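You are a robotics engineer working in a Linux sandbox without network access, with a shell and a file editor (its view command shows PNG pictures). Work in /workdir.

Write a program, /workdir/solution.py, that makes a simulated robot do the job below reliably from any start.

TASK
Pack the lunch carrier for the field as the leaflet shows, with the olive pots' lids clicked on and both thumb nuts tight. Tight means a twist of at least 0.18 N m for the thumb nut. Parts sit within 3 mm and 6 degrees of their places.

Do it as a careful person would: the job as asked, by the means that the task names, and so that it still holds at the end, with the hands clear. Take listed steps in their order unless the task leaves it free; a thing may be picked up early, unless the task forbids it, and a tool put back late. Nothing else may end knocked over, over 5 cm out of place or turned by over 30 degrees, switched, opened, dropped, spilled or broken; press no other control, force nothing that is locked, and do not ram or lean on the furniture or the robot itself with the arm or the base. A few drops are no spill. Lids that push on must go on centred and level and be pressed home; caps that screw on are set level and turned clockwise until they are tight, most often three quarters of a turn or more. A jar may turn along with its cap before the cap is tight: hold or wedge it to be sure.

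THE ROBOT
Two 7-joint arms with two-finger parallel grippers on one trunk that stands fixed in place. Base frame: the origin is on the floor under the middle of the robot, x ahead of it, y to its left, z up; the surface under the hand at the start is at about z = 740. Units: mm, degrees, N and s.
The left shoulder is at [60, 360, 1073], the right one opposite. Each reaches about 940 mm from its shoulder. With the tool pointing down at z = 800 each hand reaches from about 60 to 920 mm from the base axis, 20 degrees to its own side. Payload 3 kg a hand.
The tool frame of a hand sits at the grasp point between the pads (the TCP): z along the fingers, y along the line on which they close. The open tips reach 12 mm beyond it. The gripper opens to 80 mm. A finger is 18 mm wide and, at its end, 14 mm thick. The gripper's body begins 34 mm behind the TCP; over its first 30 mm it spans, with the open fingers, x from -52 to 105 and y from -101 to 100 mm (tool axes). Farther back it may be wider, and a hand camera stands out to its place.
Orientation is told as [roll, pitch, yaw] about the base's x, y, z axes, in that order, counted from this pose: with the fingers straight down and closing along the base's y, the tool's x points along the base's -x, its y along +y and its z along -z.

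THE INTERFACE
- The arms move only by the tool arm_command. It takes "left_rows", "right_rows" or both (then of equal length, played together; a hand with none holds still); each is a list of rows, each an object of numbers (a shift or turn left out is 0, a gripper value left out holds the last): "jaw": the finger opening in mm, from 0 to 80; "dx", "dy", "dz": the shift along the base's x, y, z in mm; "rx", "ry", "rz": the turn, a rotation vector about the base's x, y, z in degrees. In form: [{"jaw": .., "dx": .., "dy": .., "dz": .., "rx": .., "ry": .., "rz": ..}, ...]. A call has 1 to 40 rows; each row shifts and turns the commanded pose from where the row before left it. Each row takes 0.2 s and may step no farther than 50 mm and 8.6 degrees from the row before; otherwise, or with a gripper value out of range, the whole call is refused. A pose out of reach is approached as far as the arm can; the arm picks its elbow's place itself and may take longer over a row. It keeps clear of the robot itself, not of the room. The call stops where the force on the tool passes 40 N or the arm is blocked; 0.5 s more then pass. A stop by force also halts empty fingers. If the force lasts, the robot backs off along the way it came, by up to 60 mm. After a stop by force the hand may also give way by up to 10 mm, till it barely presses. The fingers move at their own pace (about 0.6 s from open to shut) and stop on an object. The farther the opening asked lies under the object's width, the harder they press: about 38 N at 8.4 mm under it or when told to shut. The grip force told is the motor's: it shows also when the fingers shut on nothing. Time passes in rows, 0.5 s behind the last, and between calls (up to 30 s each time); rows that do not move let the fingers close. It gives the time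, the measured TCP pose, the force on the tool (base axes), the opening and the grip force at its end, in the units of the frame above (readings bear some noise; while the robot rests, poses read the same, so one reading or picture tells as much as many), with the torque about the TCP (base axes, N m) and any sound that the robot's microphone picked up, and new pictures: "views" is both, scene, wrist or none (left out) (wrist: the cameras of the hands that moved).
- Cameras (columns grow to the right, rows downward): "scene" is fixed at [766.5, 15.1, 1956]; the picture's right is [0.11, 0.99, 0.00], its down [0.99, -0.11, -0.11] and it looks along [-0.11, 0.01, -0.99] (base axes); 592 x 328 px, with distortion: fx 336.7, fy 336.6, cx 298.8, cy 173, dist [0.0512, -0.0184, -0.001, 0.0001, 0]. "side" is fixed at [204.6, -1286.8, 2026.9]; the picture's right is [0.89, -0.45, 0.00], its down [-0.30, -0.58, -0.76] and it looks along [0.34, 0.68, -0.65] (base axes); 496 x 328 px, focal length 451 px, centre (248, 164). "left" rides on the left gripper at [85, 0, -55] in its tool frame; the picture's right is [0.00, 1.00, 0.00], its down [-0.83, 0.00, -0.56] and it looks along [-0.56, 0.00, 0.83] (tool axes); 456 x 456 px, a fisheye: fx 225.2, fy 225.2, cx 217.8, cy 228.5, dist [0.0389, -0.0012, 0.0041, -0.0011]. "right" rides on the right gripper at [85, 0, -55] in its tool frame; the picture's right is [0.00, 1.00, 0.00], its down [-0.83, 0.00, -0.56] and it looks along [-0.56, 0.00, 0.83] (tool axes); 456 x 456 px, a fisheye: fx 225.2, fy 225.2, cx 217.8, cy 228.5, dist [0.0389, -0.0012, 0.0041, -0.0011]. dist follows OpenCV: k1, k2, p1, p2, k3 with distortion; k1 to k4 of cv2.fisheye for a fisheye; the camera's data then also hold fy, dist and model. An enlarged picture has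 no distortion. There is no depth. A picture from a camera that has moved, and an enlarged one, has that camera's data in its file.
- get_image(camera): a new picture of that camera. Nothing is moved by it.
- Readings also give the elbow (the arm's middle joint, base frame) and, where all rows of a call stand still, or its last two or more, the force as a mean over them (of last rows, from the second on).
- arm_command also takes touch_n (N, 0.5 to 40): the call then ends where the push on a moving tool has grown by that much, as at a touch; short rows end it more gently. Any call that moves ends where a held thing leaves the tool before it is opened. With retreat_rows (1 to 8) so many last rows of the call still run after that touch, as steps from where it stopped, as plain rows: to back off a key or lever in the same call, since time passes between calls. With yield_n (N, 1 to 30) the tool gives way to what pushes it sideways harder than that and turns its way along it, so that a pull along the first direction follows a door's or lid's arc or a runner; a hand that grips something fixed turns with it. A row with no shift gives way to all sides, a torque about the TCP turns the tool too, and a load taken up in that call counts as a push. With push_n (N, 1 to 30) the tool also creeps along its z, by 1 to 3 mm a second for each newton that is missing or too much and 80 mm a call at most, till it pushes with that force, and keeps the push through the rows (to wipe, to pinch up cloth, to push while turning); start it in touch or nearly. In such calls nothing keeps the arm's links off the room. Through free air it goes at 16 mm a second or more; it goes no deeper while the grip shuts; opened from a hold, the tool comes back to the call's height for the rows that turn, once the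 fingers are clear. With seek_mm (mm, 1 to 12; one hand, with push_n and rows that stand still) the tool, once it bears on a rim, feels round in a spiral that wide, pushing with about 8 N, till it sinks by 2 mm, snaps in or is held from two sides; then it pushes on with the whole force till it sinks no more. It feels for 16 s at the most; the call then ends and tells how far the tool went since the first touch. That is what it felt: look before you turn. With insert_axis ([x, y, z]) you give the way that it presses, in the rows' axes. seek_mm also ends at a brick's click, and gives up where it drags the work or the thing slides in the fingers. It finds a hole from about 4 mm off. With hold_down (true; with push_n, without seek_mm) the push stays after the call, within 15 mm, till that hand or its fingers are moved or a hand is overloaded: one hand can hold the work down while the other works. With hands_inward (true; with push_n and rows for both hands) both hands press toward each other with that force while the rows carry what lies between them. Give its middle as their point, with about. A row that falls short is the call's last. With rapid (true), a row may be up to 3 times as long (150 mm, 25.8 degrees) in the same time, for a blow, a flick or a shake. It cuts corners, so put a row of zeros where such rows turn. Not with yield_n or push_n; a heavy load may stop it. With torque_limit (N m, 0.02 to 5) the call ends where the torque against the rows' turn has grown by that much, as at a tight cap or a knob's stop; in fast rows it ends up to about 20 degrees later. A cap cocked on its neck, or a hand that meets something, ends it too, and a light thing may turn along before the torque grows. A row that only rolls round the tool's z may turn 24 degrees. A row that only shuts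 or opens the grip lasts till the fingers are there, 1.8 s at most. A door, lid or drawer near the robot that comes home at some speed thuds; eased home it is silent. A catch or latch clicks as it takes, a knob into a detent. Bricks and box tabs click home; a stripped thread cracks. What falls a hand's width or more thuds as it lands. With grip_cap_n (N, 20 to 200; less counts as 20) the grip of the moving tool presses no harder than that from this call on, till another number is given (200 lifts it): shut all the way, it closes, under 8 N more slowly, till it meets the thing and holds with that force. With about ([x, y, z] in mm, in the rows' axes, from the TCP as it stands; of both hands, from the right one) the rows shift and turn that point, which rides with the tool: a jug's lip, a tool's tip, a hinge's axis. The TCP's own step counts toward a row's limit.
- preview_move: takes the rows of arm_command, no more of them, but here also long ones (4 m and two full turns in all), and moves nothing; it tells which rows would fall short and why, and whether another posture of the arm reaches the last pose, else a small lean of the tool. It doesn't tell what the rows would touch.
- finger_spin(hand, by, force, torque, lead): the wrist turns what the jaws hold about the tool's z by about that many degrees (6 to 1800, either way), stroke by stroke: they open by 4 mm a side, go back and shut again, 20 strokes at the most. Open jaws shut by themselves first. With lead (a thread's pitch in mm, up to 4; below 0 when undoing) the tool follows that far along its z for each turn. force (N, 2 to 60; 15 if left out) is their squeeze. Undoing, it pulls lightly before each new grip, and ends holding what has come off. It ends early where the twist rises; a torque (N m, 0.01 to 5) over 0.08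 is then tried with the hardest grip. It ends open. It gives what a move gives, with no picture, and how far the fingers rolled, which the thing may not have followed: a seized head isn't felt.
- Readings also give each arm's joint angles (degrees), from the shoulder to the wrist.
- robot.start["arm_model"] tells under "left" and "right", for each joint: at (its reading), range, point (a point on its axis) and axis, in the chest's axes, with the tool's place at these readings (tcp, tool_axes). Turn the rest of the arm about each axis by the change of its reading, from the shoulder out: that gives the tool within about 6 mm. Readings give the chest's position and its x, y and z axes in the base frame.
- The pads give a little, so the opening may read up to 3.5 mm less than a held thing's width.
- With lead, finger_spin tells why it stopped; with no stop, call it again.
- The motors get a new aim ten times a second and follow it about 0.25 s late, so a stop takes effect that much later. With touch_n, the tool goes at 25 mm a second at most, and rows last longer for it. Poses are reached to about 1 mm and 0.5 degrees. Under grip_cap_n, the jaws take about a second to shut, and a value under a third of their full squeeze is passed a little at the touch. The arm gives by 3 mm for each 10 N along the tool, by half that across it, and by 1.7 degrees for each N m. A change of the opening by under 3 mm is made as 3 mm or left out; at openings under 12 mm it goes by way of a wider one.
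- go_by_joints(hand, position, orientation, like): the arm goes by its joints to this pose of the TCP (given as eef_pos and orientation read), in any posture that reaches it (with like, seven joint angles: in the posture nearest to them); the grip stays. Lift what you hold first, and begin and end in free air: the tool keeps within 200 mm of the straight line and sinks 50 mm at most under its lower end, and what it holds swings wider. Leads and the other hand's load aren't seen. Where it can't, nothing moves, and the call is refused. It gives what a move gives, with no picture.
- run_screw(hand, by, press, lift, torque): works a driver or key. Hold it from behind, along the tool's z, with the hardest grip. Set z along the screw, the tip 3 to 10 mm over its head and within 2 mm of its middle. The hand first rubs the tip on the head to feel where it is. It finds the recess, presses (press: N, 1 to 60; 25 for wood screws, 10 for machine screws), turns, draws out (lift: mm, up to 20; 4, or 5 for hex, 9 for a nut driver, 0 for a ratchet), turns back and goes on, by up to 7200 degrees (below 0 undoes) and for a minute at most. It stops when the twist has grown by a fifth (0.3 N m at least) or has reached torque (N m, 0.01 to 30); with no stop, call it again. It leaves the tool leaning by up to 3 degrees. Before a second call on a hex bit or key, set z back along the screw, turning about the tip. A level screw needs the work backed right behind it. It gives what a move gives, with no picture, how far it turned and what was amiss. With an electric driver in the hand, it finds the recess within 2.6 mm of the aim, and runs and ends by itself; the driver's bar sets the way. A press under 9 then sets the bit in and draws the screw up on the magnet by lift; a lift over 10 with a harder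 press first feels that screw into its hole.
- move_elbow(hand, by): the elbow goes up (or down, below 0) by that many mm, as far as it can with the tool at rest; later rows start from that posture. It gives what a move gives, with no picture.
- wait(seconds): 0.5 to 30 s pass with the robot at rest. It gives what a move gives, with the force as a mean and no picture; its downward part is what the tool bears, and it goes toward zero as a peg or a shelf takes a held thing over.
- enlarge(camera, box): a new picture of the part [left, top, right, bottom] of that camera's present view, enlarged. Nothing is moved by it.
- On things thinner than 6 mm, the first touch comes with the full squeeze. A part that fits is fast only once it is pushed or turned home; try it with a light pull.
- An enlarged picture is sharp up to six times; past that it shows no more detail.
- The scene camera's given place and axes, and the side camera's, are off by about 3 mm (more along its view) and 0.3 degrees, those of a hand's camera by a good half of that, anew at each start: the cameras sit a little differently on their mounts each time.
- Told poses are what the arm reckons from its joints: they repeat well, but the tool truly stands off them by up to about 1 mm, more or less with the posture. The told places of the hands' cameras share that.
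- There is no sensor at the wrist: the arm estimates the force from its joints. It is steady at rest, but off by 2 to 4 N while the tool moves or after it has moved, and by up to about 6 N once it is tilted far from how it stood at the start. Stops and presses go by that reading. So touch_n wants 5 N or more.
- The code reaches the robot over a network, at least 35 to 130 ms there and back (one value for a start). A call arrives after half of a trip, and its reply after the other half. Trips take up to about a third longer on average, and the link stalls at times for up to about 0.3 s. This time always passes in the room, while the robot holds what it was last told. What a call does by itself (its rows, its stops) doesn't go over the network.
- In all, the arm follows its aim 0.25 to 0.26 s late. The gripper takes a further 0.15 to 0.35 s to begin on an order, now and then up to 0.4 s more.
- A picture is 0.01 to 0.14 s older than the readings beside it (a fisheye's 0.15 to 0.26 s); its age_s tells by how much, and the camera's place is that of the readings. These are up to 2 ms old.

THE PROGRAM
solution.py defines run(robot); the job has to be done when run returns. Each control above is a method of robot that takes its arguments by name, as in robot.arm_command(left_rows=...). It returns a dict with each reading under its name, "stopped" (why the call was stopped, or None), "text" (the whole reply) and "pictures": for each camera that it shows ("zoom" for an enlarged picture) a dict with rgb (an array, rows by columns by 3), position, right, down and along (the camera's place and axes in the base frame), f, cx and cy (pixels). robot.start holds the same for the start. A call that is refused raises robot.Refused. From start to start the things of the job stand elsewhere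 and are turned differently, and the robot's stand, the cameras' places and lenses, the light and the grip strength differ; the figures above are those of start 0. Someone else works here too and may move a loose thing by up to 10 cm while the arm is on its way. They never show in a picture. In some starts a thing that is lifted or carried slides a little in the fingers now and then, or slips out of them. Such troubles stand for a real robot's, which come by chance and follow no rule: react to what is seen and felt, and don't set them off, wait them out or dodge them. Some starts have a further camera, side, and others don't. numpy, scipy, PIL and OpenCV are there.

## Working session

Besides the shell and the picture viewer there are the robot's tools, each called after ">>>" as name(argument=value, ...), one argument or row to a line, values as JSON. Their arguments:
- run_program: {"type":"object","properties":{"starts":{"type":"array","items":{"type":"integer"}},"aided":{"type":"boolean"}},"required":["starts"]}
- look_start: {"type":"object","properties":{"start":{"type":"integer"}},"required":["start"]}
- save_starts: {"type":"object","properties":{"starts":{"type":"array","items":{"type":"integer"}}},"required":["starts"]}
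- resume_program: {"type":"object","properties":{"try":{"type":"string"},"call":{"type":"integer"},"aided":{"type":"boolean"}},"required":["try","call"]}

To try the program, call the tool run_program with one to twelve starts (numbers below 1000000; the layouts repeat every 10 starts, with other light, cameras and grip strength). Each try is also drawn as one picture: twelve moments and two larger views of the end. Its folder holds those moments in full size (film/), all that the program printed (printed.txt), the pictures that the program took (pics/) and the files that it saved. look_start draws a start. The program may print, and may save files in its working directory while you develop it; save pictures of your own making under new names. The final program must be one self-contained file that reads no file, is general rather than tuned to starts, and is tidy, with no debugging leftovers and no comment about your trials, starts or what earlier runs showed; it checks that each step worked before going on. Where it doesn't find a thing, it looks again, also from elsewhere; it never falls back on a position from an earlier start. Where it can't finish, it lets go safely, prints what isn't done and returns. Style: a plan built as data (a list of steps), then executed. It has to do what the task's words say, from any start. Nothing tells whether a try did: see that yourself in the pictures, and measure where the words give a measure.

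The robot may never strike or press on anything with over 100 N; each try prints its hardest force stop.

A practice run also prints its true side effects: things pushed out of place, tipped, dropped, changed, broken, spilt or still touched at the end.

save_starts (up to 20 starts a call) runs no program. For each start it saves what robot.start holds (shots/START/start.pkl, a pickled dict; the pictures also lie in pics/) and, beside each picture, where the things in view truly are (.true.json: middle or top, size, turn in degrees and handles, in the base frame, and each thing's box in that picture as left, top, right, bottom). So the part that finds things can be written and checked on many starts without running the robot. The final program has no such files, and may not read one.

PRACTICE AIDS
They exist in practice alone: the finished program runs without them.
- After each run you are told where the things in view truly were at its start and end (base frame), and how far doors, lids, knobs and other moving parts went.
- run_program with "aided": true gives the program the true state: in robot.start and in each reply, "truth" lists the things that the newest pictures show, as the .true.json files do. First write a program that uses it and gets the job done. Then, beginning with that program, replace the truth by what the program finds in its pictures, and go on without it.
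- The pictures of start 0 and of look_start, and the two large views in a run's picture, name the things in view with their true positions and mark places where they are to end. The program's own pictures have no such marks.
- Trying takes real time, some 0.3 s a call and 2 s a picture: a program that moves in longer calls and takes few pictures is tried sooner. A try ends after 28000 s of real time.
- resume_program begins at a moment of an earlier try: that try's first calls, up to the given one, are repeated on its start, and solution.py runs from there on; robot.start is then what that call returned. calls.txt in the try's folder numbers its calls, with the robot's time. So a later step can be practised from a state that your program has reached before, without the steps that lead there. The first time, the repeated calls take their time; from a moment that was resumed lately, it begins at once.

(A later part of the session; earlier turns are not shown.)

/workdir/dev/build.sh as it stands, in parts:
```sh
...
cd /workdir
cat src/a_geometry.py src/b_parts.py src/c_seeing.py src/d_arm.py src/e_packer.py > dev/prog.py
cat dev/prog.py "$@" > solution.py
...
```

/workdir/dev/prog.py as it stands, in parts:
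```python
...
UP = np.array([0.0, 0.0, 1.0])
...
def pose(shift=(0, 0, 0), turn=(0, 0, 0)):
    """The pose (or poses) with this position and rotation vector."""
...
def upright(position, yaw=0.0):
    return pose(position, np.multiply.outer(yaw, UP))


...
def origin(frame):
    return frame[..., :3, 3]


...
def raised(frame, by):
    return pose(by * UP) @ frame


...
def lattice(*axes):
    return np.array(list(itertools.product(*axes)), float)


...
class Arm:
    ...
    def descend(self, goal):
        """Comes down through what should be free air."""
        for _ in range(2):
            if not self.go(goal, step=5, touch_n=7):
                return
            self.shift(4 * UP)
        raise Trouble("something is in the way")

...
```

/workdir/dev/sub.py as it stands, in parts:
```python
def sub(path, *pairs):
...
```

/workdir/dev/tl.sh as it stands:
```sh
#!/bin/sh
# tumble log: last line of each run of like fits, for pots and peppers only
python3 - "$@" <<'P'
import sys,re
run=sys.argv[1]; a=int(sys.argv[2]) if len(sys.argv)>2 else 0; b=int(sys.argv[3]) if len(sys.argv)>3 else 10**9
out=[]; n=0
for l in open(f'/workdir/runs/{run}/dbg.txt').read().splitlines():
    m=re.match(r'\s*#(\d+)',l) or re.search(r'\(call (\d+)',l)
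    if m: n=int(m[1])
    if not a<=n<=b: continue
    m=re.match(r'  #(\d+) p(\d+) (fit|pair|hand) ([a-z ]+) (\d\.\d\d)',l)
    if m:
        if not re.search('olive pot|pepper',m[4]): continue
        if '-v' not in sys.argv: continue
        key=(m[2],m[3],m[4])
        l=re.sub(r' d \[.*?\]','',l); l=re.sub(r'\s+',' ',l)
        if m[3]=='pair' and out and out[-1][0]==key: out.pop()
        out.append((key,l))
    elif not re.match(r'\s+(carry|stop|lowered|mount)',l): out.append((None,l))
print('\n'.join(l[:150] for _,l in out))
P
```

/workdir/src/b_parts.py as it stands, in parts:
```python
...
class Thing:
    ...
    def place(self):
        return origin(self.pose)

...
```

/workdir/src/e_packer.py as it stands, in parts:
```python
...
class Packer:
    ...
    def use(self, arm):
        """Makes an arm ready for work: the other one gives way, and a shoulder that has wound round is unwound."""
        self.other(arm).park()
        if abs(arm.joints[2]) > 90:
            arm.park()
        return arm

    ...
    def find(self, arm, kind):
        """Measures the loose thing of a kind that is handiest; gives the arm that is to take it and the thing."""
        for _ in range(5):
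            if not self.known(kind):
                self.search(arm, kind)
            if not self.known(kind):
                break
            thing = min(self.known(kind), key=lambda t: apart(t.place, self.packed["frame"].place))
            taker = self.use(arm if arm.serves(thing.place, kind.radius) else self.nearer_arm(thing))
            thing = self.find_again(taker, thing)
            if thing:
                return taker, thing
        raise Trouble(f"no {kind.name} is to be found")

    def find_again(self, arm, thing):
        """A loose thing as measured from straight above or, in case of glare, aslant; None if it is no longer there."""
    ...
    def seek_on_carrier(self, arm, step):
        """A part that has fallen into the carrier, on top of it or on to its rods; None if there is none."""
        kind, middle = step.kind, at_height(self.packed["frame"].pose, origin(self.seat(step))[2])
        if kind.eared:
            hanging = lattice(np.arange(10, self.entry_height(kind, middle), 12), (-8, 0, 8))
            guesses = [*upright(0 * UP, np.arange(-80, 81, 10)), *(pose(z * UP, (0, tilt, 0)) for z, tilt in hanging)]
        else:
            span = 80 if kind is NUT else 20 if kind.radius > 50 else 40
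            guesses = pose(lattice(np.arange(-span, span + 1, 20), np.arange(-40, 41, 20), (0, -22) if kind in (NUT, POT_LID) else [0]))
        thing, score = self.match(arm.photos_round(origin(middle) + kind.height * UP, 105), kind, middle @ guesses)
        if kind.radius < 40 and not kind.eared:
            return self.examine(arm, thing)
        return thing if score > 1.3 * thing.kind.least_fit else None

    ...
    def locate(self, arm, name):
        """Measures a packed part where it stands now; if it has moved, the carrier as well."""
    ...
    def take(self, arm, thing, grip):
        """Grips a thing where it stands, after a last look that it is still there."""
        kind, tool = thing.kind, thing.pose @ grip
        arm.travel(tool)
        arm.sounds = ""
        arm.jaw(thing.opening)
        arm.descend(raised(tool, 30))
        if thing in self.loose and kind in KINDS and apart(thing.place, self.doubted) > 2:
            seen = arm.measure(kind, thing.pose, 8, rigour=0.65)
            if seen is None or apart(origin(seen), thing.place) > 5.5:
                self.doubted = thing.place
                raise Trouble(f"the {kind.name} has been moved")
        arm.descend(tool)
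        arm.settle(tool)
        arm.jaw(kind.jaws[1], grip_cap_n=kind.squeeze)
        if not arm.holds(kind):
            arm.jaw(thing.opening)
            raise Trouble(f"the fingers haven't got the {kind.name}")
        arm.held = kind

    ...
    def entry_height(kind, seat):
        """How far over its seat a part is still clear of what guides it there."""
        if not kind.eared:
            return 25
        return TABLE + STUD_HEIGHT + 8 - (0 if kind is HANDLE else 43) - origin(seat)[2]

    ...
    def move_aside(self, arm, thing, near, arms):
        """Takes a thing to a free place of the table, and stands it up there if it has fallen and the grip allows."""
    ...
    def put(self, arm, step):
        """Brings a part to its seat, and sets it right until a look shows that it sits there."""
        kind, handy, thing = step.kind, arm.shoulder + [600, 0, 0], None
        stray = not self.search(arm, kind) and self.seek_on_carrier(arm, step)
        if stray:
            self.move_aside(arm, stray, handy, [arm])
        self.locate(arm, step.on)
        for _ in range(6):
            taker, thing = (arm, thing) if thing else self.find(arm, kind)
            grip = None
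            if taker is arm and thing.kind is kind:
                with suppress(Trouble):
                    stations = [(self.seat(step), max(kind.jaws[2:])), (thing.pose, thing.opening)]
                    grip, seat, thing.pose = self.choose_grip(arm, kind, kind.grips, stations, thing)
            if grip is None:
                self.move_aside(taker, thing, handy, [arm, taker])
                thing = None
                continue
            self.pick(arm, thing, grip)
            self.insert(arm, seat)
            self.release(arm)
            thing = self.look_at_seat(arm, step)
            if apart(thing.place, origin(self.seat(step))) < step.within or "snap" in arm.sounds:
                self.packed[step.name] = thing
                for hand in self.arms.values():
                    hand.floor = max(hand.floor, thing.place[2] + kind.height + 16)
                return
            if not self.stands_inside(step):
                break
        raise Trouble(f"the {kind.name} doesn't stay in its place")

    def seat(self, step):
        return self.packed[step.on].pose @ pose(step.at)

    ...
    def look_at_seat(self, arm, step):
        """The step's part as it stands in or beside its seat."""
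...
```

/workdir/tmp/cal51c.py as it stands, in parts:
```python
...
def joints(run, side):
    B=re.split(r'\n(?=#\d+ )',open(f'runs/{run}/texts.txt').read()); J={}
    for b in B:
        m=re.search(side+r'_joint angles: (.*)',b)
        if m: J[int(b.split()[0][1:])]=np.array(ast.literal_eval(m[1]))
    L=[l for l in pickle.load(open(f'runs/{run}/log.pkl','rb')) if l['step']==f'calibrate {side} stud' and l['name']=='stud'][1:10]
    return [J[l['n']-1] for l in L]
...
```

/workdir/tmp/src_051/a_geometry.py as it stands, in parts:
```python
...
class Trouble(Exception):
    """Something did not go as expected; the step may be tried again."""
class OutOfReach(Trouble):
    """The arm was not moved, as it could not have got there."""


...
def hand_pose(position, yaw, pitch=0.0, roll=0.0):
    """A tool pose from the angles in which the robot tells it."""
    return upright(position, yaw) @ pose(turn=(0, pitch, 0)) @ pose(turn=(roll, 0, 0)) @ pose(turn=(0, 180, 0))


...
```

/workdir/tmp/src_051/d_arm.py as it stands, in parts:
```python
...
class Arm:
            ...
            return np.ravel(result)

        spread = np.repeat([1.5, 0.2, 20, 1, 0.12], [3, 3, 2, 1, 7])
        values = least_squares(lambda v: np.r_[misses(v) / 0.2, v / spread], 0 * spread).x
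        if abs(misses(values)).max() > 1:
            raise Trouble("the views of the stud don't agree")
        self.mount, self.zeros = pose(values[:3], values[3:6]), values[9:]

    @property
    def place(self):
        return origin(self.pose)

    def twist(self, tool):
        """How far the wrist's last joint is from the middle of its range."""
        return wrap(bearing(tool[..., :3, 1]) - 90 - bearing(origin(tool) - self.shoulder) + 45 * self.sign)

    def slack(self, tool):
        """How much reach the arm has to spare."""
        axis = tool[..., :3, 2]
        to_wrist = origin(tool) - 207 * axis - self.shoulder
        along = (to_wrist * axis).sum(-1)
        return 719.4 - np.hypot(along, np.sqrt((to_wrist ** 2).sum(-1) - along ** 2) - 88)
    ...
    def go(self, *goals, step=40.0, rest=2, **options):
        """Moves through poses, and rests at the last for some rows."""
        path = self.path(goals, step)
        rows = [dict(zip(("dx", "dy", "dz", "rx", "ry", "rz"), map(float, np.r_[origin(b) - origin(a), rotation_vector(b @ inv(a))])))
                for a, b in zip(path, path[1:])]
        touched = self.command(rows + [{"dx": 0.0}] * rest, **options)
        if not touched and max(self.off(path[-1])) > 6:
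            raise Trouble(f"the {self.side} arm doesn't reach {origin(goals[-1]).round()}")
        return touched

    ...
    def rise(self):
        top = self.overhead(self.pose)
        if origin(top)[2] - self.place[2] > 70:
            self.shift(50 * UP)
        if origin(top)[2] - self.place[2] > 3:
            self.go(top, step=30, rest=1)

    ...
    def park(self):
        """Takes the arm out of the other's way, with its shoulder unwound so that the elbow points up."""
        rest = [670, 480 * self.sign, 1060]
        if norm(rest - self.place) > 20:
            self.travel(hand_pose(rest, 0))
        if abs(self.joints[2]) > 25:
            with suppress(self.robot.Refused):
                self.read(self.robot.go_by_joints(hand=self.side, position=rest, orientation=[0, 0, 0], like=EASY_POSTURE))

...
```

```bash
cd /workdir/dev && python3 - <<'E'
from sub import sub
sub('a_geometry.py',('"""The arm was not moved, as it could not have got there."""','"""The arm can\'t get to where it should."""'))
sub('d_arm.py',
 ('''raise Trouble(f"the {self.side} arm doesn't reach''','''raise OutOfReach(f"the {self.side} arm doesn't reach'''),
 (('        """Takes the arm out of the other','            with suppress(self.robot.Refused):'),
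'''        """Takes the arm out of the other's way, and unwinds it there so that the elbow points up."""
        rest = [670, 480 * self.sign, 1060]
        if norm(rest - self.place) > 20:
            self.rise()
            with suppress(OutOfReach):
                self.go(hand_pose(rest, 0))
        if self.wound > 25:
'''),
 ('''    def twist(self, tool):''','''    @property
    def wound(self):
        """How far upper arm or forearm have rolled."""
        return abs(self.joints[[2, 4]]).max()

    def twist(self, tool):'''))
sub('e_packer.py',
 ('''the other one gives way, and a shoulder that has wound round is unwound."""''','''the other one gives way, and this one is unwound if need be."""'''),
 ('if abs(arm.joints[2]) > 90:','if arm.wound > 90:'),
 ('''                thing = self.find_again(taker, thing)
                if thing:
                    self.move_aside(taker, thing, thing.place, [taker])''',
  '''                found = self.find_again(taker, thing)
                if found is None:
                    raise Trouble(f"the {thing.kind.name} has been moved")
                self.move_aside(taker, found, found.place, [taker])'''))
E
cd /workdir; cat > tmp/inj_cfg.py <<'E'

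NATURAL = []
SALT = 3
CHANCE = {'pepper':0.08,'olive pot':0.1,'pot lid':0.3,'red tin':0.3,'blue tin':0.3,'cream tin':0.4,'bread':0.5,'carrier lid':0.6,'handle':0.8,'thumb nut':0.7}
TRIES = 6
E
dev/build.sh dev/debug.py dev/inject.py tmp/inj_cfg.py; cat dev/drops.py | head -30
```

```text
1622 solution.py

def _run(robot):
    p = Packer(robot); p.do(PLAN[0])
    rng = np.random.default_rng(int(robot.start["left_eef_pos"][0] * 1000))
    def truth():
        t = robot.get_image(camera="scene")["truth"]; return t["things"] if isinstance(t, dict) else t
    order = sorted(p.loose, key=lambda t: t.kind.radius)
    for arm in p.arms.values():
        p.use(arm)
        for thing in order:
            if (thing.place[1] > 0) != (arm.side == "left"): continue
            try:
                t = [o for o in truth() if apart(o["centre"], thing.place) < 12 and o["tilt"] < 5 and o["foot_top_z"][0] < 742]
                if not t: continue
                name = t[0]["name"]; thing.pose = upright(np.r_[t[0]["centre"][:2], 740], t[0]["yaw"])
                p.loose = [Thing(k, upright(np.r_[o["centre"][:2], 740], o["yaw"])) for o in truth() for k in KINDS if NAMES[k.name] == o["name"] and k is not FRAME and apart(o["centre"], thing.place) > 12]
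                grip, thing.pose = p.choose_grip(arm, thing.kind, thing.kind.grips, [(thing.pose, thing.kind.jaws[0])], thing)
                p.take(arm, thing, grip, thing.kind.jaws[0]); arm.grip = grip
                moving = rng.random() < 0.6
                kind = thing.kind
                if moving:
                    arm.rise(); way = 35 * unit(bearing(p.packed["frame"].place - arm.place))
                    arm.held = arm.grip = None
                    row = dict(dx=float(way[0]), dy=float(way[1])); back = dict(dx=-float(way[0]), dy=-float(way[1]))
                    arm.command([back] * 3 + [dict(dx=0.0)] * 2)
                    h = arm.place[2] - grip[2, 3] - 740
                    arm.command([dict(row, jaw=float(kind.jaws[3]))] + [row] * 3)
                else:
                    h = rng.uniform(40, 200); arm.shift(h * UP, 30); arm.held = arm.grip = None; arm.jaw(kind.jaws[3])
                arm.rise(); arm.go(arm.overhead(hand_pose((560, 330 * arm.sign, 1000), 0))); robot.wait(seconds=1.5)
```

>>> run_program(
  starts=[60,61,62,63,64,65,66,67],
  aided=true,
)

```text
start 60: the program ran to its end; ended at 3596 s after 1670 calls; force stops 0; side effects: lc nut1 on the floor; picture: runs/053_start60/film.png
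truly, at the start (base frame, mm): carrier frame middle [810.0, 20.0, 835.0], turned -90.0 degrees; red lunch tin middle [911.0, 245.0, 767.0], turned -75.0 degrees; stuffed pepper middle [596.0, 341.0, 759.0], turned -81.0 degrees; stuffed pepper middle [594.0, 273.0, 759.0], turned -66.0 degrees; stuffed pepper middle [615.0, 200.0, 759.0], turned -50.0 degrees; stuffed pepper middle [697.0, 73.0, 759.0], turned -11.0 degrees; blue lunch tin middle [819.0, -183.0, 767.0], turned -94.0 degrees; olive pot middle [623.0, -159.0, 754.0], turned -91.0 degrees; olive pot middle [705.0, -142.0, 754.0], turned -98.0 degrees; cream lunch tin middle [784.0, 453.0, 767.0], turned 1.0 degrees; sesame bread ring middle [639.0, -29.0, 752.0], turned -78.0 degrees; carrier lid middle [821.0, -373.0, 751.0], turned -99.0 degrees; carrier handle middle [741.0, 219.0, 761.0], turned -64.0 degrees; olive pot lid middle [605.0, -294.0, 745.0], turned -93.0 degrees; olive pot lid middle [688.0, -289.0, 745.0], turned -112.0 degrees; thumb nut middle [607.0, -391.0, 746.0], turned -78.0 degrees
truly, at the end (base frame, mm): carrier frame middle [775.0, 5.0, 835.0], turned -83.0 degrees; red lunch tin middle [775.0, 5.0, 772.0], turned -83.0 degrees; stuffed pepper middle [745.0, 28.0, 771.0], turned 67.0 degrees; stuffed pepper middle [754.0, -24.0, 771.0], turned -72.0 degrees; stuffed pepper middle [797.0, 35.0, 771.0], turned -53.0 degrees; stuffed pepper middle [803.0, -17.0, 771.0], turned -14.0 degrees; blue lunch tin middle [775.0, 6.0, 822.0], turned -83.0 degrees; olive pot middle [779.0, -25.0, 816.0], turned -86.0 degrees; olive pot middle [770.0, 36.0, 816.0], turned -85.0 degrees; cream lunch tin middle [776.0, 5.0, 872.0], turned -83.0 degrees; sesame bread ring middle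 [775.0, 6.0, 864.0], turned -66.0 degrees; carrier lid middle [775.0, 5.0, 906.0], turned -24.0 degrees; carrier handle middle [776.0, 5.0, 938.0], turned -83.0 degrees; olive pot lid middle [779.0, -25.0, 828.0], turned -72.0 degrees; olive pot lid middle [770.0, 36.0, 828.0], turned -113.0 degrees; thumb nut middle [766.0, 84.0, 928.0], turned -40.0 degrees
nd
put right nut: no thumb nut is to be found
put right nut: no thumb nut is to be found
put right nut: no thumb nut is to be found
gave up on: put right nut
Not done: put right nut; tighten right nut
calls 1670 real 2873 clock 3596.0

start 61: the program ran to its end; ended at 2050 s after 934 calls; force stops 0; side effects: none; picture: runs/053_start61/film.png
truly, at the start (base frame, mm): carrier frame middle [792.0, 19.0, 835.0], turned -90.0 degrees; red lunch tin middle [891.0, 228.0, 767.0], turned -90.0 degrees; stuffed pepper middle [709.0, 301.0, 759.0], turned -55.0 degrees; stuffed pepper middle [635.0, 285.0, 759.0], turned -104.0 degrees; stuffed pepper middle [582.0, 211.0, 759.0], turned -40.0 degrees; stuffed pepper middle [634.0, 97.0, 759.0], turned -32.0 degrees; blue lunch tin middle [819.0, -190.0, 767.0], turned -90.0 degrees; olive pot middle [635.0, -177.0, 754.0], turned -87.0 degrees; olive pot middle [704.0, -181.0, 754.0], turned -94.0 degrees; cream lunch tin middle [806.0, 446.0, 767.0], turned 20.0 degrees; sesame bread ring middle [646.0, -71.0, 752.0], turned -86.0 degrees; carrier lid middle [854.0, -396.0, 751.0], turned -79.0 degrees; carrier handle middle [700.0, 140.0, 761.0], turned -90.0 degrees; olive pot lid middle [611.0, -271.0, 745.0], turned -55.0 degrees; olive pot lid middle [703.0, -259.0, 745.0], turned -94.0 degrees; thumb nut middle [607.0, -344.0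, 746.0], turned -110.0 degrees
truly, at the end (base frame, mm): carrier frame middle [776.0, 5.0, 835.0], turned -89.0 degrees; red lunch tin middle [776.0, 5.0, 772.0], turned 91.0 degrees; stuffed pepper middle [750.0, 30.0, 771.0], turned -79.0 degrees; stuffed pepper middle [801.0, 31.0, 771.0], turned -106.0 degrees; stuffed pepper middle [751.0, -22.0, 771.0], turned -54.0 degrees; stuffed pepper middle [803.0, -21.0, 771.0], turned -35.0 degrees; blue lunch tin middle [777.0, 6.0, 822.0], turned -89.0 degrees; olive pot middle [778.0, -26.0, 816.0], turned -81.0 degrees; olive pot middle [777.0, 38.0, 816.0], turned -114.0 degrees; cream lunch tin middle [778.0, 5.0, 872.0], turned -89.0 degrees; sesame bread ring middle [778.0, 5.0, 864.0], turned -85.0 degrees; carrier lid middle [778.0, 5.0, 906.0], turned -39.0 degrees; carrier handle middle [776.0, 5.0, 938.0], turned -89.0 degrees; olive pot lid middle [778.0, -26.0, 828.0], turned -39.0 degrees; olive pot lid middle [777.0, 38.0, 828.0], turned -73.0 degrees; thumb nut middle [738.0, -64.0, 746.0], turned -11.0 degrees
m to take the thumb nut
put right nut: there is no room to take the thumb nut
put right nut: there is no room to take the thumb nut
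gave up on: put right nut
Not done: put right nut; tighten right nut
calls 934 real 1808 clock 2049.6

start 62: the program ran to its end; ended at 4084 s after 2030 calls; force stops 0; side effects: none; picture: runs/053_start62/film.png
truly, at the start (base frame, mm): carrier frame middle [810.0, 20.0, 835.0], turned -90.0 degrees; red lunch tin middle [852.0, 233.0, 767.0], turned -81.0 degrees; stuffed pepper middle [609.0, 353.0, 759.0], turned -105.0 degrees; stuffed pepper middle [620.0, 273.0, 759.0], turned -85.0 degrees; stuffed pepper middle [611.0, 205.0, 759.0], turned -53.0 degrees; stuffed pepper middle [591.0, 97.0, 759.0], turned -62.0 degrees; blue lunch tin middle [821.0, -187.0, 767.0], turned -95.0 degrees; olive pot middle [598.0, -140.0, 754.0], turned -92.0 degrees; olive pot middle [667.0, -187.0, 754.0], turned -102.0 degrees; cream lunch tin middle [800.0, 452.0, 767.0], turned 24.0 degrees; sesame bread ring middle [618.0, -17.0, 752.0], turned -77.0 degrees; carrier lid middle [832.0, -388.0, 751.0], turned -102.0 degrees; carrier handle middle [710.0, 165.0, 761.0], turned -95.0 degrees; olive pot lid middle [585.0, -273.0, 745.0], turned -94.0 degrees; olive pot lid middle [667.0, -280.0, 745.0], turned -76.0 degrees; thumb nut middle [614.0, -369.0, 746.0], turned -107.0 degrees
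truly, at the end (base frame, mm): carrier frame middle [754.0, 117.0, 835.0], turned -87.0 degrees; red lunch tin middle [753.0, 117.0, 772.0], turned 93.0 degrees; stuffed pepper middle [732.0, 81.0, 771.0], turned -110.0 degrees; stuffed pepper middle [778.0, 140.0, 771.0], turned -60.0 degrees; stuffed pepper middle [781.0, 86.0, 771.0], turned -64.0 degrees; blue lunch tin middle [753.0, 117.0, 822.0], turned 92.0 degrees; olive pot middle [755.0, 87.0, 816.0], turned -85.0 degrees; olive pot middle [752.0, 149.0, 816.0], turned -91.0 degrees; cream lunch tin middle [754.0, 117.0, 872.0], turned -87.0 degrees; sesame bread ring middle [751.0, 126.0, 864.0], turned -72.0 degrees; carrier lid middle [754.0, 116.0, 906.0], turned -52.0 degrees; carrier handle middle [754.0, 116.0, 938.0], turned -87.0 degrees; olive pot lid middle [755.0, 87.0, 828.0], turned -78.0 degrees; olive pot lid middle [752.0, 149.0, 828.0], turned -35.0 degrees; thumb nut middle [750.0, 195.0, 928.0], turned -83.0 degrees; thumb nut middle [738.0, 7.0, 753.0], turned -33.0 degrees
nd
put right nut: no thumb nut is to be found
put right nut: no thumb nut is to be found
put right nut: no thumb nut is to be found
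gave up on: put right nut
Not done: put right nut; tighten right nut
calls 2030 real 3322 clock 4083.8

start 63: the program ran to its end; ended at 2884 s after 1319 calls; force stops 0; side effects: none; picture: runs/053_start63/film.png
truly, at the start (base frame, mm): carrier frame middle [810.0, 20.0, 835.0], turned -90.0 degrees; red lunch tin middle [816.0, 222.0, 767.0], turned -88.0 degrees; stuffed pepper middle [666.0, 391.0, 759.0], turned -69.0 degrees; stuffed pepper middle [604.0, 282.0, 759.0], turned -31.0 degrees; stuffed pepper middle [696.0, 285.0, 759.0], turned -55.0 degrees; stuffed pepper middle [610.0, 135.0, 759.0], turned -61.0 degrees; blue lunch tin middle [819.0, -182.0, 767.0], turned -88.0 degrees; olive pot middle [620.0, -208.0, 754.0], turned -96.0 degrees; olive pot middle [697.0, -189.0, 754.0], turned -96.0 degrees; cream lunch tin middle [815.0, 455.0, 767.0], turned 8.0 degrees; sesame bread ring middle [658.0, -61.0, 752.0], turned -60.0 degrees; carrier lid middle [838.0, -392.0, 751.0], turned -87.0 degrees; carrier handle middle [683.0, 135.0, 761.0], turned -95.0 degrees; olive pot lid middle [603.0, -310.0, 745.0], turned -98.0 degrees; olive pot lid middle [684.0, -292.0, 745.0], turned -83.0 degrees; thumb nut middle [637.0, -426.0, 746.0], turned -122.0 degrees
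truly, at the end (base frame, mm): carrier frame middle [773.0, 7.0, 835.0], turned -89.0 degrees; red lunch tin middle [772.0, 6.0, 772.0], turned -88.0 degrees; stuffed pepper middle [745.0, 31.0, 771.0], turned -96.0 degrees; stuffed pepper middle [747.0, -20.0, 771.0], turned -55.0 degrees; stuffed pepper middle [797.0, 33.0, 771.0], turned -73.0 degrees; stuffed pepper middle [798.0, -19.0, 771.0], turned -65.0 degrees; blue lunch tin middle [773.0, 6.0, 822.0], turned -89.0 degrees; olive pot middle [774.0, -25.0, 816.0], turned -88.0 degrees; olive pot middle [773.0, 37.0, 816.0], turned -79.0 degrees; cream lunch tin middle [773.0, 7.0, 872.0], turned 92.0 degrees; sesame bread ring middle [773.0, 6.0, 864.0], turned -59.0 degrees; carrier lid middle [773.0, 6.0, 906.0], turned -39.0 degrees; carrier handle middle [773.0, 7.0, 938.0], turned -88.0 degrees; olive pot lid middle [774.0, -25.0, 828.0], turned -82.0 degrees; olive pot lid middle [773.0, 37.0, 828.0], turned -56.0 degrees; thumb nut middle [761.0, -106.0, 746.0], turned -89.0 degrees
 is in the way
put right nut: something is in the way
put right nut: something is in the way
put right nut: something is in the way
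gave up on: put right nut
Not done: put right nut; tighten right nut
calls 1319 real 2431 clock 2884.1

start 64: the program ran to its end; ended at 2898 s after 1325 calls; force stops 0; side effects: none; picture: runs/053_start64/film.png
truly, at the start (base frame, mm): carrier frame middle [811.0, 20.0, 835.0], turned -92.0 degrees; red lunch tin middle [803.0, 230.0, 767.0], turned -89.0 degrees; stuffed pepper middle [644.0, 360.0, 759.0], turned -63.0 degrees; stuffed pepper middle [606.0, 291.0, 759.0], turned -78.0 degrees; stuffed pepper middle [624.0, 222.0, 759.0], turned -23.0 degrees; stuffed pepper middle [606.0, 144.0, 759.0], turned -30.0 degrees; blue lunch tin middle [819.0, -191.0, 767.0], turned -88.0 degrees; olive pot middle [601.0, -173.0, 754.0], turned -62.0 degrees; olive pot middle [700.0, -204.0, 754.0], turned -83.0 degrees; cream lunch tin middle [797.0, 435.0, 767.0], turned -16.0 degrees; sesame bread ring middle [654.0, -45.0, 752.0], turned -117.0 degrees; carrier lid middle [819.0, -373.0, 751.0], turned -88.0 degrees; carrier handle middle [687.0, 176.0, 761.0], turned -93.0 degrees; olive pot lid middle [592.0, -314.0, 745.0], turned -94.0 degrees; olive pot lid middle [703.0, -291.0, 745.0], turned -93.0 degrees; thumb nut middle [715.0, -421.0, 746.0], turned -88.0 degrees
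truly, at the end (base frame, mm): carrier frame middle [778.0, 6.0, 835.0], turned -89.0 degrees; red lunch tin middle [778.0, 6.0, 772.0], turned -88.0 degrees; stuffed pepper middle [751.0, 33.0, 771.0], turned -86.0 degrees; stuffed pepper middle [752.0, -20.0, 771.0], turned -96.0 degrees; stuffed pepper middle [803.0, 33.0, 771.0], turned -32.0 degrees; stuffed pepper middle [805.0, -19.0, 771.0], turned -34.0 degrees; blue lunch tin middle [778.0, 5.0, 822.0], turned 91.0 degrees; olive pot middle [779.0, -26.0, 816.0], turned 84.0 degrees; olive pot middle [778.0, 36.0, 816.0], turned -64.0 degrees; cream lunch tin middle [779.0, 6.0, 872.0], turned -89.0 degrees; sesame bread ring middle [780.0, 6.0, 864.0], turned -176.0 degrees; carrier lid middle [932.0, -169.0, 752.0], turned 146.0 degrees; carrier handle middle [687.0, 176.0, 761.0], turned -93.0 degrees; olive pot lid middle [779.0, -26.0, 828.0], turned -78.0 degrees; olive pot lid middle [778.0, 36.0, 828.0], turned -63.0 degrees; thumb nut middle [715.0, -421.0, 746.0], turned -88.0 degrees
er lid is to be found
put carrier lid: no carrier lid is to be found
gave up on: put carrier lid
Not done: put carrier lid; put handle; put left nut; tighten left nut; put right nut; tighten right nut
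calls 1325 real 2359 clock 2897.6

start 65: the program ran to its end; ended at 1492 s after 648 calls; force stops 0; side effects: none; picture: runs/053_start65/film.png
truly, at the start (base frame, mm): carrier frame middle [810.0, 20.0, 835.0], turned -90.0 degrees; red lunch tin middle [846.0, 258.0, 767.0], turned -85.0 degrees; stuffed pepper middle [630.0, 368.0, 759.0], turned -96.0 degrees; stuffed pepper middle [600.0, 299.0, 759.0], turned -102.0 degrees; stuffed pepper middle [692.0, 299.0, 759.0], turned -72.0 degrees; stuffed pepper middle [630.0, 137.0, 759.0], turned -48.0 degrees; blue lunch tin middle [848.0, -185.0, 767.0], turned -88.0 degrees; olive pot middle [631.0, -198.0, 754.0], turned -91.0 degrees; olive pot middle [732.0, -204.0, 754.0], turned -107.0 degrees; cream lunch tin middle [789.0, 454.0, 767.0], turned 10.0 degrees; sesame bread ring middle [660.0, -50.0, 752.0], turned -105.0 degrees; carrier lid middle [802.0, -393.0, 751.0], turned -89.0 degrees; carrier handle middle [700.0, 131.0, 761.0], turned -81.0 degrees; olive pot lid middle [599.0, -290.0, 745.0], turned -99.0 degrees; olive pot lid middle [688.0, -298.0, 745.0], turned -89.0 degrees; thumb nut middle [635.0, -412.0, 746.0], turned -109.0 degrees
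truly, at the end (base frame, mm): carrier frame middle [762.0, 4.0, 835.0], turned -88.0 degrees; red lunch tin middle [764.0, 3.0, 772.0], turned -88.0 degrees; stuffed pepper middle [733.0, 30.0, 771.0], turned -124.0 degrees; stuffed pepper middle [742.0, -25.0, 771.0], turned -123.0 degrees; stuffed pepper middle [794.0, 29.0, 771.0], turned -90.0 degrees; stuffed pepper middle [792.0, -26.0, 771.0], turned -63.0 degrees; blue lunch tin middle [648.0, 116.0, 767.0], turned 45.0 degrees; olive pot middle [631.0, -198.0, 754.0], turned -91.0 degrees; olive pot middle [732.0, -204.0, 754.0], turned -107.0 degrees; cream lunch tin middle [789.0, 454.0, 767.0], turned 10.0 degrees; sesame bread ring middle [636.0, -89.0, 752.0], turned -104.0 degrees; carrier lid middle [802.0, -393.0, 751.0], turned -89.0 degrees; carrier handle middle [697.0, 212.0, 761.0], turned 0.0 degrees; olive pot lid middle [599.0, -290.0, 745.0], turned -99.0 degrees; olive pot lid middle [688.0, -298.0, 745.0], turned -89.0 degrees; thumb nut middle [635.0, -412.0, 746.0], turned -109.0 degrees
found
put blue tin: the right arm doesn't reach [732.  44. 859.]
gave up on: put blue tin
Not done: put blue tin; put left pot; put right pot; put left pot's lid; press left pot's lid; put right pot's
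calls 648 real 1264 clock 1492.1

start 66: the program ran to its end; ended at 1943 s after 987 calls; force stops 0; side effects: none; picture: runs/053_start66/film.png
truly, at the start (base frame, mm): carrier frame middle [810.0, 20.0, 835.0], turned -90.0 degrees; red lunch tin middle [823.0, 232.0, 767.0], turned -88.0 degrees; stuffed pepper middle [689.0, 281.0, 759.0], turned -82.0 degrees; stuffed pepper middle [598.0, 270.0, 759.0], turned -71.0 degrees; stuffed pepper middle [592.0, 199.0, 759.0], turned -43.0 degrees; stuffed pepper middle [601.0, 98.0, 759.0], turned -9.0 degrees; blue lunch tin middle [851.0, -192.0, 767.0], turned -89.0 degrees; olive pot middle [604.0, -209.0, 754.0], turned -86.0 degrees; olive pot middle [700.0, -206.0, 754.0], turned -87.0 degrees; cream lunch tin middle [859.0, 417.0, 767.0], turned 3.0 degrees; sesame bread ring middle [634.0, -65.0, 752.0], turned -72.0 degrees; carrier lid middle [824.0, -415.0, 751.0], turned -99.0 degrees; carrier handle middle [699.0, 127.0, 761.0], turned -78.0 degrees; olive pot lid middle [615.0, -280.0, 745.0], turned -90.0 degrees; olive pot lid middle [704.0, -290.0, 745.0], turned -83.0 degrees; thumb nut middle [696.0, -414.0, 746.0], turned -97.0 degrees
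truly, at the end (base frame, mm): carrier frame middle [761.0, 2.0, 835.0], turned -88.0 degrees; red lunch tin middle [761.0, 2.0, 772.0], turned -88.0 degrees; stuffed pepper middle [737.0, -25.0, 771.0], turned -41.0 degrees; stuffed pepper middle [734.0, 27.0, 771.0], turned -89.0 degrees; stuffed pepper middle [788.0, 29.0, 771.0], turned -51.0 degrees; stuffed pepper middle [787.0, -22.0, 771.0], turned -12.0 degrees; blue lunch tin middle [763.0, 2.0, 822.0], turned -88.0 degrees; olive pot middle [764.0, -29.0, 816.0], turned -68.0 degrees; olive pot middle [760.0, 33.0, 816.0], turned -70.0 degrees; cream lunch tin middle [766.0, -4.0, 883.0], turned -94.0 degrees; sesame bread ring middle [634.0, -65.0, 752.0], turned -72.0 degrees; carrier lid middle [824.0, -415.0, 751.0], turned -99.0 degrees; carrier handle middle [720.0, 188.0, 761.0], turned -135.0 degrees; olive pot lid middle [764.0, -29.0, 828.0], turned -73.0 degrees; olive pot lid middle [760.0, 33.0, 828.0], turned -61.0 degrees; thumb nut middle [696.0, -414.0, 746.0], turned -97.0 degrees
s not to be found
put cream tin: the carrier is not to be found
gave up on: put cream tin
Not done: put cream tin; slide cream tin; put bread; put carrier lid; put handle; put left nut; tighten left n
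calls 987 real 1700 clock 1943.2

start 67: the program ran to its end; ended at 2605 s after 1108 calls; force stops 0; side effects: none; picture: runs/053_start67/film.png
truly, at the start (base frame, mm): carrier frame middle [810.0, 20.0, 835.0], turned -90.0 degrees; red lunch tin middle [826.0, 219.0, 767.0], turned -89.0 degrees; stuffed pepper middle [625.0, 384.0, 759.0], turned -108.0 degrees; stuffed pepper middle [616.0, 295.0, 759.0], turned -65.0 degrees; stuffed pepper middle [632.0, 211.0, 759.0], turned -38.0 degrees; stuffed pepper middle [588.0, 98.0, 759.0], turned -7.0 degrees; blue lunch tin middle [830.0, -180.0, 767.0], turned -90.0 degrees; olive pot middle [626.0, -202.0, 754.0], turned -94.0 degrees; olive pot middle [700.0, -191.0, 754.0], turned -84.0 degrees; cream lunch tin middle [836.0, 402.0, 767.0], turned -6.0 degrees; sesame bread ring middle [617.0, -82.0, 752.0], turned -108.0 degrees; carrier lid middle [819.0, -391.0, 751.0], turned -98.0 degrees; carrier handle middle [700.0, 151.0, 761.0], turned -89.0 degrees; olive pot lid middle [620.0, -291.0, 745.0], turned -92.0 degrees; olive pot lid middle [700.0, -280.0, 745.0], turned -90.0 degrees; thumb nut middle [654.0, -414.0, 746.0], turned -87.0 degrees
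truly, at the end (base frame, mm): carrier frame middle [762.0, 3.0, 835.0], turned -90.0 degrees; red lunch tin middle [762.0, 3.0, 772.0], turned -90.0 degrees; stuffed pepper middle [736.0, 29.0, 771.0], turned -135.0 degrees; stuffed pepper middle [787.0, 29.0, 771.0], turned -85.0 degrees; stuffed pepper middle [789.0, -23.0, 771.0], turned -53.0 degrees; stuffed pepper middle [736.0, -23.0, 771.0], turned -34.0 degrees; blue lunch tin middle [761.0, 3.0, 822.0], turned -90.0 degrees; olive pot middle [761.0, -28.0, 816.0], turned -84.0 degrees; olive pot middle [762.0, 34.0, 816.0], turned -59.0 degrees; cream lunch tin middle [890.0, -67.0, 767.0], turned 172.0 degrees; sesame bread ring middle [617.0, -82.0, 752.0], turned -108.0 degrees; carrier lid middle [819.0, -391.0, 751.0], turned -98.0 degrees; carrier handle middle [700.0, 151.0, 761.0], turned -89.0 degrees; olive pot lid middle [761.0, -28.0, 828.0], turned -68.0 degrees; olive pot lid middle [762.0, 34.0, 828.0], turned -49.0 degrees; thumb nut middle [654.0, -414.0, 746.0], turned -87.0 degrees
m tin is to be found
put cream tin: no cream tin is to be found
gave up on: put cream tin
Not done: put cream tin; slide cream tin; put bread; put carrier lid; put handle; put left nut; tighten left n
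calls 1108 real 2149 clock 2604.9
```

```bash
cd /workdir; cat dev/losses.py | head -30; for s in 60 61 62 63 64 65 66 67; do echo == $s; grep -E "INJECT|LANDED|^(put|slide|tighten|press|centre|letting)" runs/053_start$s/dbg.txt | grep -v ": INJ" | uniq | cut -c1-110 | sed 's/\.0//g' | tr '\n' ';' | sed 's/;  LANDED/ ->/g; s/  INJECT/\n /g' | cut -c1-330; echo; done
```

```text
import re,sys,glob
for f in sorted(x for a in sys.argv[1:] for x in glob.glob(f'/workdir/runs/{a}*/texts.txt')):
    B=re.split(r'\n(?=#\d+ )',open(f).read()); g=lambda k,b:(re.search(k+r': (.*)',b) or [0,''])[1]; held=None
    for b in B:
        h='left' if 'left' in b.split('\n')[0] else 'right'; gap=g(h+'_finger_gap',b)
        if not gap: continue
        if 'grip_cap_n' in b.split('\n')[0]: held=(h,float(gap),float(g('clock',b)),g(h+'_eef_pos',b))
        elif not re.search(r'None\)',b.split('\n')[0]): held=None
        elif held and held[0]==h and (abs(float(gap)-held[1])>3 or 'left the tool' in b):
            print(f.split('/')[3],b.split()[0],held[1],held[3],'after',round(float(g('clock',b))-held[2],1),'at',g(h+'_eef_pos',b),gap,g('stopped',b)[:18],g('heard',b)); held=None
== 60
put near right pepper: the pepper has been moved;
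  pepper short 64 -> [([708, 88, 759], 0), ([739, -24, 771], 0), ([786, 33, 771], 0), ([789, -19, 77;
  pot lid over 117 -> [([759, 35, 829], 0)];
  carrier lid short 75 -> [([782, -7, 911], 23)];
  thumb nut short 23 -> [];put right nut: no thumb nut is to be found;

== 61

  red tin over 179 -> [([789, 20, 772], 0)];
  carrier lid short 0 -> [([780, 5, 906], 0)];
  thumb nut short 85 -> [];
  thumb nut short 4 -> [([738, -64, 746], 0)];put right nut: there is no room to take the thumb nut;

== 62

  red tin short 39 -> [([732, 29, 771], 4)];
  blue tin over 135 -> [([762, 4, 822], 0)];put left pot: the olive pot doesn't go into its seat;
  cream tin over 62 -> [([761, 4, 872], 0)];
  carrier lid over 42 -> [([779, 4, 906], 0)];
  handle over 22 -> [([777, 3, 938], 0)];
  thumb nut over 39 -> [([776, 82, 933], 0)];put left nut: the thumb nut has left the fingers;put left nut: the thumb nut doesn't go into its seat;
  thumb nut short 3 -> [([750, 195, 928], 0), ([738, 7, 753], 90)];put right nut: no thumb nut is to be found;

== 63

  blue tin over 103 -> [([760, 1, 822], 0)];
  cream tin over 76 -> [([760, 1, 872], 0)];
  bread short 38 -> [([780, -4, 864], 0)];
  carrier lid short 1 -> [([778, 5, 906], 0)];
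  handle over 27 -> [([777, 4, 938], 0)];
  thumb nut over 45 -> [];
  thumb nut short 35 -> [([761, -106, 746], 0)];put right nut: something is in the way;

== 64

  blue tin over 100 -> [([762, 5, 888], 12)];
  olive pot over 32 -> [([763, -30, 816], 0), ([762, 33, 816], 0)];
  cream tin over 95 -> [([762, 1, 872], 0)];
  bread over 81 -> [([777, 6, 864], 0)];
  carrier lid short 77 -> [];put carrier lid: no carrier lid is to be found;

== 65

  blue tin short 19 -> [([774, 11, 840], 25)];put blue tin: no blue tin is to be found;put blue tin: something is in the way;put blue tin: no blue tin is to be found;put blue tin: the right arm doesn't reach [732.  44. 859.];

== 66
slide red tin: the handle has been moved;put near right pepper: the pepper meets nothing in its seat;
  olive pot short 6 -> [([768, -20, 824], 23), ([760, 33, 816], 0)];
  cream tin short 12 -> [([766, -4, 883], 26)];put cream tin: the carrier is not to be found;

== 67
put red tin: the red tin has been moved;
  red tin short 23 -> [];
  pepper short 1 -> [([786, -23, 771], 0)];put near left pepper: the pepper has left the fingers;
  cream tin short 69 -> [([785, 70, 952], 12)];put cream tin: no cream tin is to be found;
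```

```bash
cd /workdir && python3 dev/losses.py 037 043 | cut -c1-140; dev/tl.sh 053_start62 | awk '/== put left nut/{p=1} p' | grep -v "spin\|TORQ" | cut -c1-150 | head -32
```

```text
037_start52 #695 24.5 [614.9, -369.1, 756.4] after 2.7 at [667.7, -272.0, 774.9] 12.6  
037_start54 #557 25.5 [817.4, -373.0, 762.5] after 2.6 at [808.2, -288.3, 782.1] 16.3  
037_start68 #594 26.2 [571.0, 221.8, 756.3] after 2.8 at [653.9, 164.5, 774.5] 15.4  
037_start68 #620 26.2 [611.7, 198.4, 756.2] after 3.0 at [686.8, 145.7, 796.7] 10.8  
037_start69 #362 54.0 [690.8, -273.2, 755.5] after 3.1 at [665.5, -139.0, 812.8] 46.1  
037_start69 #661 25.4 [841.8, -399.5, 764.5] after 2.5 at [827.6, -301.7, 782.5] 15.6  
037_start71 #228 4.8 [761.3, -215.0, 787.9] after 2.6 at [752.1, -183.8, 924.5] 0.0  
037_start71 #255 4.8 [710.4, -169.0, 788.1] after 1.3 at [709.1, -168.7, 831.7] 0.0  
037_start71 #504 4.8 [849.2, 323.1, 788.1] after 2.8 at [841.5, 307.1, 906.2] 0.0  thud
037_start71 #708 26.0 [572.9, 221.5, 755.7] after 3.7 at [711.8, 128.0, 889.8] 10.4  
037_start74 #74 4.6 [743.8, 254.0, 788.0] after 3.1 at [744.8, 223.7, 994.1] 0.0  thud
043_start85 #411 46.8 [630.0, -190.2, 771.8] after 5.3 at [762.8, -20.4, 908.5] 38.8  
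043_start91 #75 4.6 [832.8, 252.9, 788.5] after 3.9 at [764.3, 109.4, 997.8] 0.0  thud
043_start95 #612 14.1 [704.5, 208.8, 777.9] after 3.8 at [729.1, 141.3, 984.7] 0.0  thud
== put left nut (call 989)
  grip thumb nut [([40.0, -0.0, 0.0], 10.0)]
  grip thumb nut [([85.0, -0.0, 0.0], 16.5)]
  grip thumb nut [([-65.0, -0.0, -0.0], 38.4)]
  grip thumb nut [([-64.0, -0.0, -0.0], 8.5), ([-65.0, -0.0, 0.0], 38.7)]
  INJECT thumb nut over 39
  LANDED [([776.0, 82.0, 933.0], 0)]
put left nut: INJ thumb nut
  #1084 MATCH p265 thumb nut 0.71 [776.1  81.8 926. ] yaw -89 tilt 0 cpu 9 | err [ 0.1 -0.2  0. ] yaw -28.0 tilt 0
  #1092 MATCH p269 thumb nut 0.77 [776.2  81.5 926.7] yaw -89 tilt 0 cpu 1 | err [ 0.2 -0.5  0.7] yaw -28.0 tilt 0
  grip thumb nut [([-64.0, -0.0, -0.0], 8.6)]
  grip thumb nut [([-45.0, -0.0, 0.0], 99.0)]
  grip thumb nut [([-45.0, -0.0, 0.0], 99.0)]
put left nut: the thumb nut has left the fingers
  #1149 MATCH p289 thumb nut 0.20 [785.5  34.9 906.6] yaw -89 tilt 0 cpu 9 | err [ 13.5  -9.1 -11.4] yaw -93.0 tilt 0
  #1158 MATCH p293 thumb nut 0.20 [784.7  40.8 894.2] yaw -89 tilt 8 cpu 1 | err [13.7 -4.2 -0.8] yaw -62.0 tilt 0
  grip thumb nut [([45.0, 0.0, 0.0], 99.0)]
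  grip thumb nut [([100.0, -0.0, 0.0], 10.5)]
  grip thumb nut [([-70.0, -0.0, 0.0], 25.0)]
  grip thumb nut [([-63.0, -0.0, -0.0], 8.5), ([-65.0, -0.0, 0.0], 31.8)]
put left nut: the thumb nut has left the fingers
  #1216 new [('thumb nut', 619, 104)] gone []
  #1260 MATCH p329 thumb nut 0.75 [775.1 122.3 925.7] yaw -93 tilt 0 cpu 9 | err [ 0.1 -0.7 -0.3] yaw -44.0 tilt 0
  #1268 MATCH p333 thumb nut 0.77 [775.2 121.9 926.6] yaw -93 tilt 1 cpu 1 | err [ 0.2 -1.1  0.6] yaw -44.0 tilt 0
  grip thumb nut [([-63.0, -1.0, -0.0], 8.5)]
  grip thumb nut [([-45.0, -0.0, 0.0], 99.0)]
  grip thumb nut [([-45.0, -0.0, 0.0], 99.0)]
put left nut: the thumb nut has left the fingers
  #1327 MATCH p353 thumb nut 0.21 [757.6  96.8 941.9] yaw -88 tilt 32 cpu 9
  #1335 MATCH p357 thumb nut 0.22 [750.6 132.4 963.2] yaw -98 tilt 58 cpu 1
  grip thumb nut [([-56.0, -0.0, 0.0], 8.5), ([-30.0, 0.0, -0.0], 9.9)]
put left nut: the thumb nut doesn't go into its seat
```

```bash
cd /workdir && dev/tl.sh 053_start65 | awk '/INJECT blue/{p=1} p' | cut -c1-150 | head -30; echo; dev/tl.sh 053_start66 | awk '/INJECT cream/{p=1} p' | cut -c1-150 | head -8; echo;  dev/tl.sh 053_start67 | awk '/INJECT cream/{p=1} p' | cut -c1-150 | head -10; grep "fit cream tin" runs/053_start67/dbg.txt | tail -5 | cut -c1-150; echo; awk '/INJECT thumb nut short 35/{p=1} p' runs/053_start63/dbg.txt | grep -v " fit " | head -8 | cut -c1-150; grep "fit carrier lid" runs/053_start64/dbg.txt | tail -3 | cut -c1-150
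```

```text
  INJECT blue tin short 19
  LANDED [([774.0, 11.0, 840.0], 25)]
put blue tin: INJ blue tin
  #334 MATCH p91 blue tin 0.20 [772.2   9.7 795. ] yaw -151 tilt 0 cpu 8 | err [-1.8 -1.3 24. ] yaw -88.0 tilt 25
put blue tin: no blue tin is to be found
  #426 MATCH p129 blue tin 0.63 [771.7  22.1 816.1] yaw -88 tilt 25 cpu 8
  grip blue tin [([46.0, -13.0, 22.0], 10.8)]
put blue tin: something is in the way
  #482 MATCH p149 blue tin 0.62 [772.3  21.8 816. ] yaw -88 tilt 24 cpu 9
  grip blue tin [([46.0, -13.0, 21.0], 10.7)]
put blue tin: something is in the way
  #528 new [('handle', 688, -80)] gone [('bread', 637, -90)]
  #538 MATCH p169 blue tin 0.21 [772.9   9.6 795. ] yaw -89 tilt 0 cpu 8 | err [-2.1 -1.4 21. ] yaw -88.0 tilt 24
  #547 new [('bread', 635, -90)] gone [('handle', 688, -80)]
put blue tin: no blue tin is to be found
  #631 MATCH p207 blue tin 0.62 [772.5  21.4 815.8] yaw -88 tilt 24 cpu 9
  grip blue tin [([46.0, -12.0, 21.0], 9.9)]
put blue tin: the right arm doesn't reach [732.  44. 859.]
  grip blue tin [([180.0, -0.0, 0.0], 13.2)]
  grip blue tin [([22.0, -0.0, 0.0], 11.5)]
gave up on: put blue tin
Not done: put blue tin; put left pot; put right pot; put left pot's lid; press left pot's lid; put right pot's lid; press right pot's lid; centre left

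  INJECT cream tin short 12
  LANDED [([766.0, -4.0, 883.0], 26)]
put cream tin: INJ cream tin
  #640 MATCH p172 cream tin 0.21 [762.1   5.1 880.3] yaw -91 tilt 7 cpu 6
put cream tin: the carrier is not to be found
  #718 MATCH p209 cream tin 0.32 [760.9 -12.  862.1] yaw -93 tilt 24 cpu 6
put cream tin: the carrier is not to be found
  #797 MATCH p247 cream tin 0.24 [763.6 -11.7 857.8] yaw -98 tilt 14 cpu 6

  INJECT cream tin short 69
  LANDED [([785.0, 70.0, 952.0], 12)]
put cream tin: INJ cream tin
  #616 new [('cream tin', 890, -67)] gone []
  #630 new [] gone [('cream tin', 890, -67)]
  #636 new [('cream tin', 890, -67)] gone []
  #644 new [] gone [('cream tin', 890, -67)]
  #678 new [('cream tin', 890, -65)] gone []
  #681 new [] gone [('cream tin', 890, -65)]
  #687 new [('cream tin', 890, -67)] gone []
  #1060 p349 fit cream tin 0.16 at [ 793.4 -349.1  740. ] yaw 7.8 d [8.09 7.37 7.76]
  #1074 p355 fit cream tin 0.29 at [889.7 -66.8 740. ] yaw 18.1 d [ 8.99 -1.4   6.1 ] | err [-0.3  0.2  0. ] yaw 172.0 tilt 0
  #1074 p355 fit cream tin 0.16 at [ 790.1 -353.3  740. ] yaw -0.6 d [ 3.51  0.   -0.55]
  #1084 p359 fit cream tin 0.25 at [889.7 -67.3 740. ] yaw 19.2 d [-6.18  3.89  5.2 ] | err [-0.3 -0.3  0. ] yaw 172.0 tilt 0
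  #1102 p366 fit cream tin 0.59 at [890.4 -65.1 740. ] yaw 171.8 d [-3.47 -0.23 -2.22] | err [0.4 1.9 0. ] yaw 172.0 tilt 0

  INJECT thumb nut short 35
    heard: thud
  LANDED [([761.0, -106.0, 746.0], 0)]
put right nut: INJ thumb nut
  #1256 new [('thumb nut', 759, -107)] gone []
  grip thumb nut [([66.0, -15.0, 0.0], 6.6), ([120.0, -15.0, 0.0], 6.0)]
    stop: stopped in row 13 (right han touch [[760.9, -107.8, 931.8]] [[0.7, 0.5, 2.0]]
    stop: stopped in row 3 (right hand touch [[761.2, -108.0, 932.0]] [[0.5, 0.2, 1.1]]
  #857 p222 fit carrier lid 0.85 at [ 818.8 -372.4  740. ] yaw 0.0 d [0.7  0.41] | err [-0.2  0.6  0. ] yaw -88.0 tilt 0
  #858 p223 fit carrier lid 0.88 at [ 818.2 -372.7  740. ] yaw 0.0 d [-0.58 -0.29] | err [-0.8  0.3  0. ] yaw -88.0 tilt 0
  #862 p224 fit carrier lid 0.71 at [ 818.6 -373.1  740. ] yaw 30.0 d [ 0.21 -0.53] | err [-0.4 -0.1  0. ] yaw -88.0 tilt 0
```

```bash
cd /workdir/dev && python3 - <<'E'
from sub import sub
sub('e_packer.py',
 (('            hanging = lattice(np.arange(10','        else:\n            span'),
'''            ears = 0.8 * kind.height * UP
            crooked = pose(ears, [(0, 0, 0), (0, -8, 0), (0, 8, 0), (-24, 0, 0), (24, 0, 0)]) @ pose(-ears)
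            hanging = [raised(crooked, z) for z in np.arange(10, self.entry_height(kind, middle), 12)]
            guesses = np.concatenate([upright(0 * UP, np.arange(-80, 81, 10)), *hanging])
'''),
 ('        arm.descend(raised(tool, 30))\n','        arm.descend(thing.pose @ raised(grip, 30))\n'),
 (('        if stray:\n','        self.locate(arm, step.on)\n        for _ in range(6)'),
'''        if stray and stray.kind is kind and norm(stray.place - origin(self.seat(step))) < step.within:
            return self.note_packed(step, self.look_at_seat(arm, step))
        if stray:
            self.move_aside(arm, stray, handy, [arm])
'''),
 (('                self.packed[step.name] = thing\n','            if not self.stands_inside'),
'''                return self.note_packed(step, thing)
'''),
 ('''    def seat(self, step):''','''    def note_packed(self, step, thing):
        self.packed[step.name] = thing
        for arm in self.arms.values():
            arm.floor = max(arm.floor, thing.place[2] + thing.kind.height + 16)

    def seat(self, step):'''))
E
cd /workdir; dev/build.sh dev/debug.py dev/inject.py tmp/inj_cfg.py; cat tmp/base.py | cut -c1-200; ls tmp/t_*; grep -l matches.pkl tmp/*.py
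```

```text
1628 solution.py
import sys,pickle,time; sys.path.insert(0,'/workdir')
import importlib.util
src=open('/workdir/dev/prog.py').read()+open('/workdir/dev/debug.py').read()
import types; M=types.ModuleType('m'); sys.modules['m']=M; exec(src,M.__dict__); globals().update({k:v for k,v in M.__dict__.items() if not k.startswith('__')})
class R:
    start=pickle.load(open('/workdir/shots/51/start.pkl','rb')); Refused=KeyError
def shift(self,by,**k): self.pose=pose(by)@self.pose
tmp/t_carry.py
tmp/t_dead.py
tmp/t_dead2.py
tmp/t_forms.py
tmp/t_forms2.py
tmp/t_lying.py
tmp/t_pep.py
tmp/t_prof.py
tmp/t_room.py
tmp/t_room2.py
tmp/t_wide.py
tmp/t_wide2.py
```

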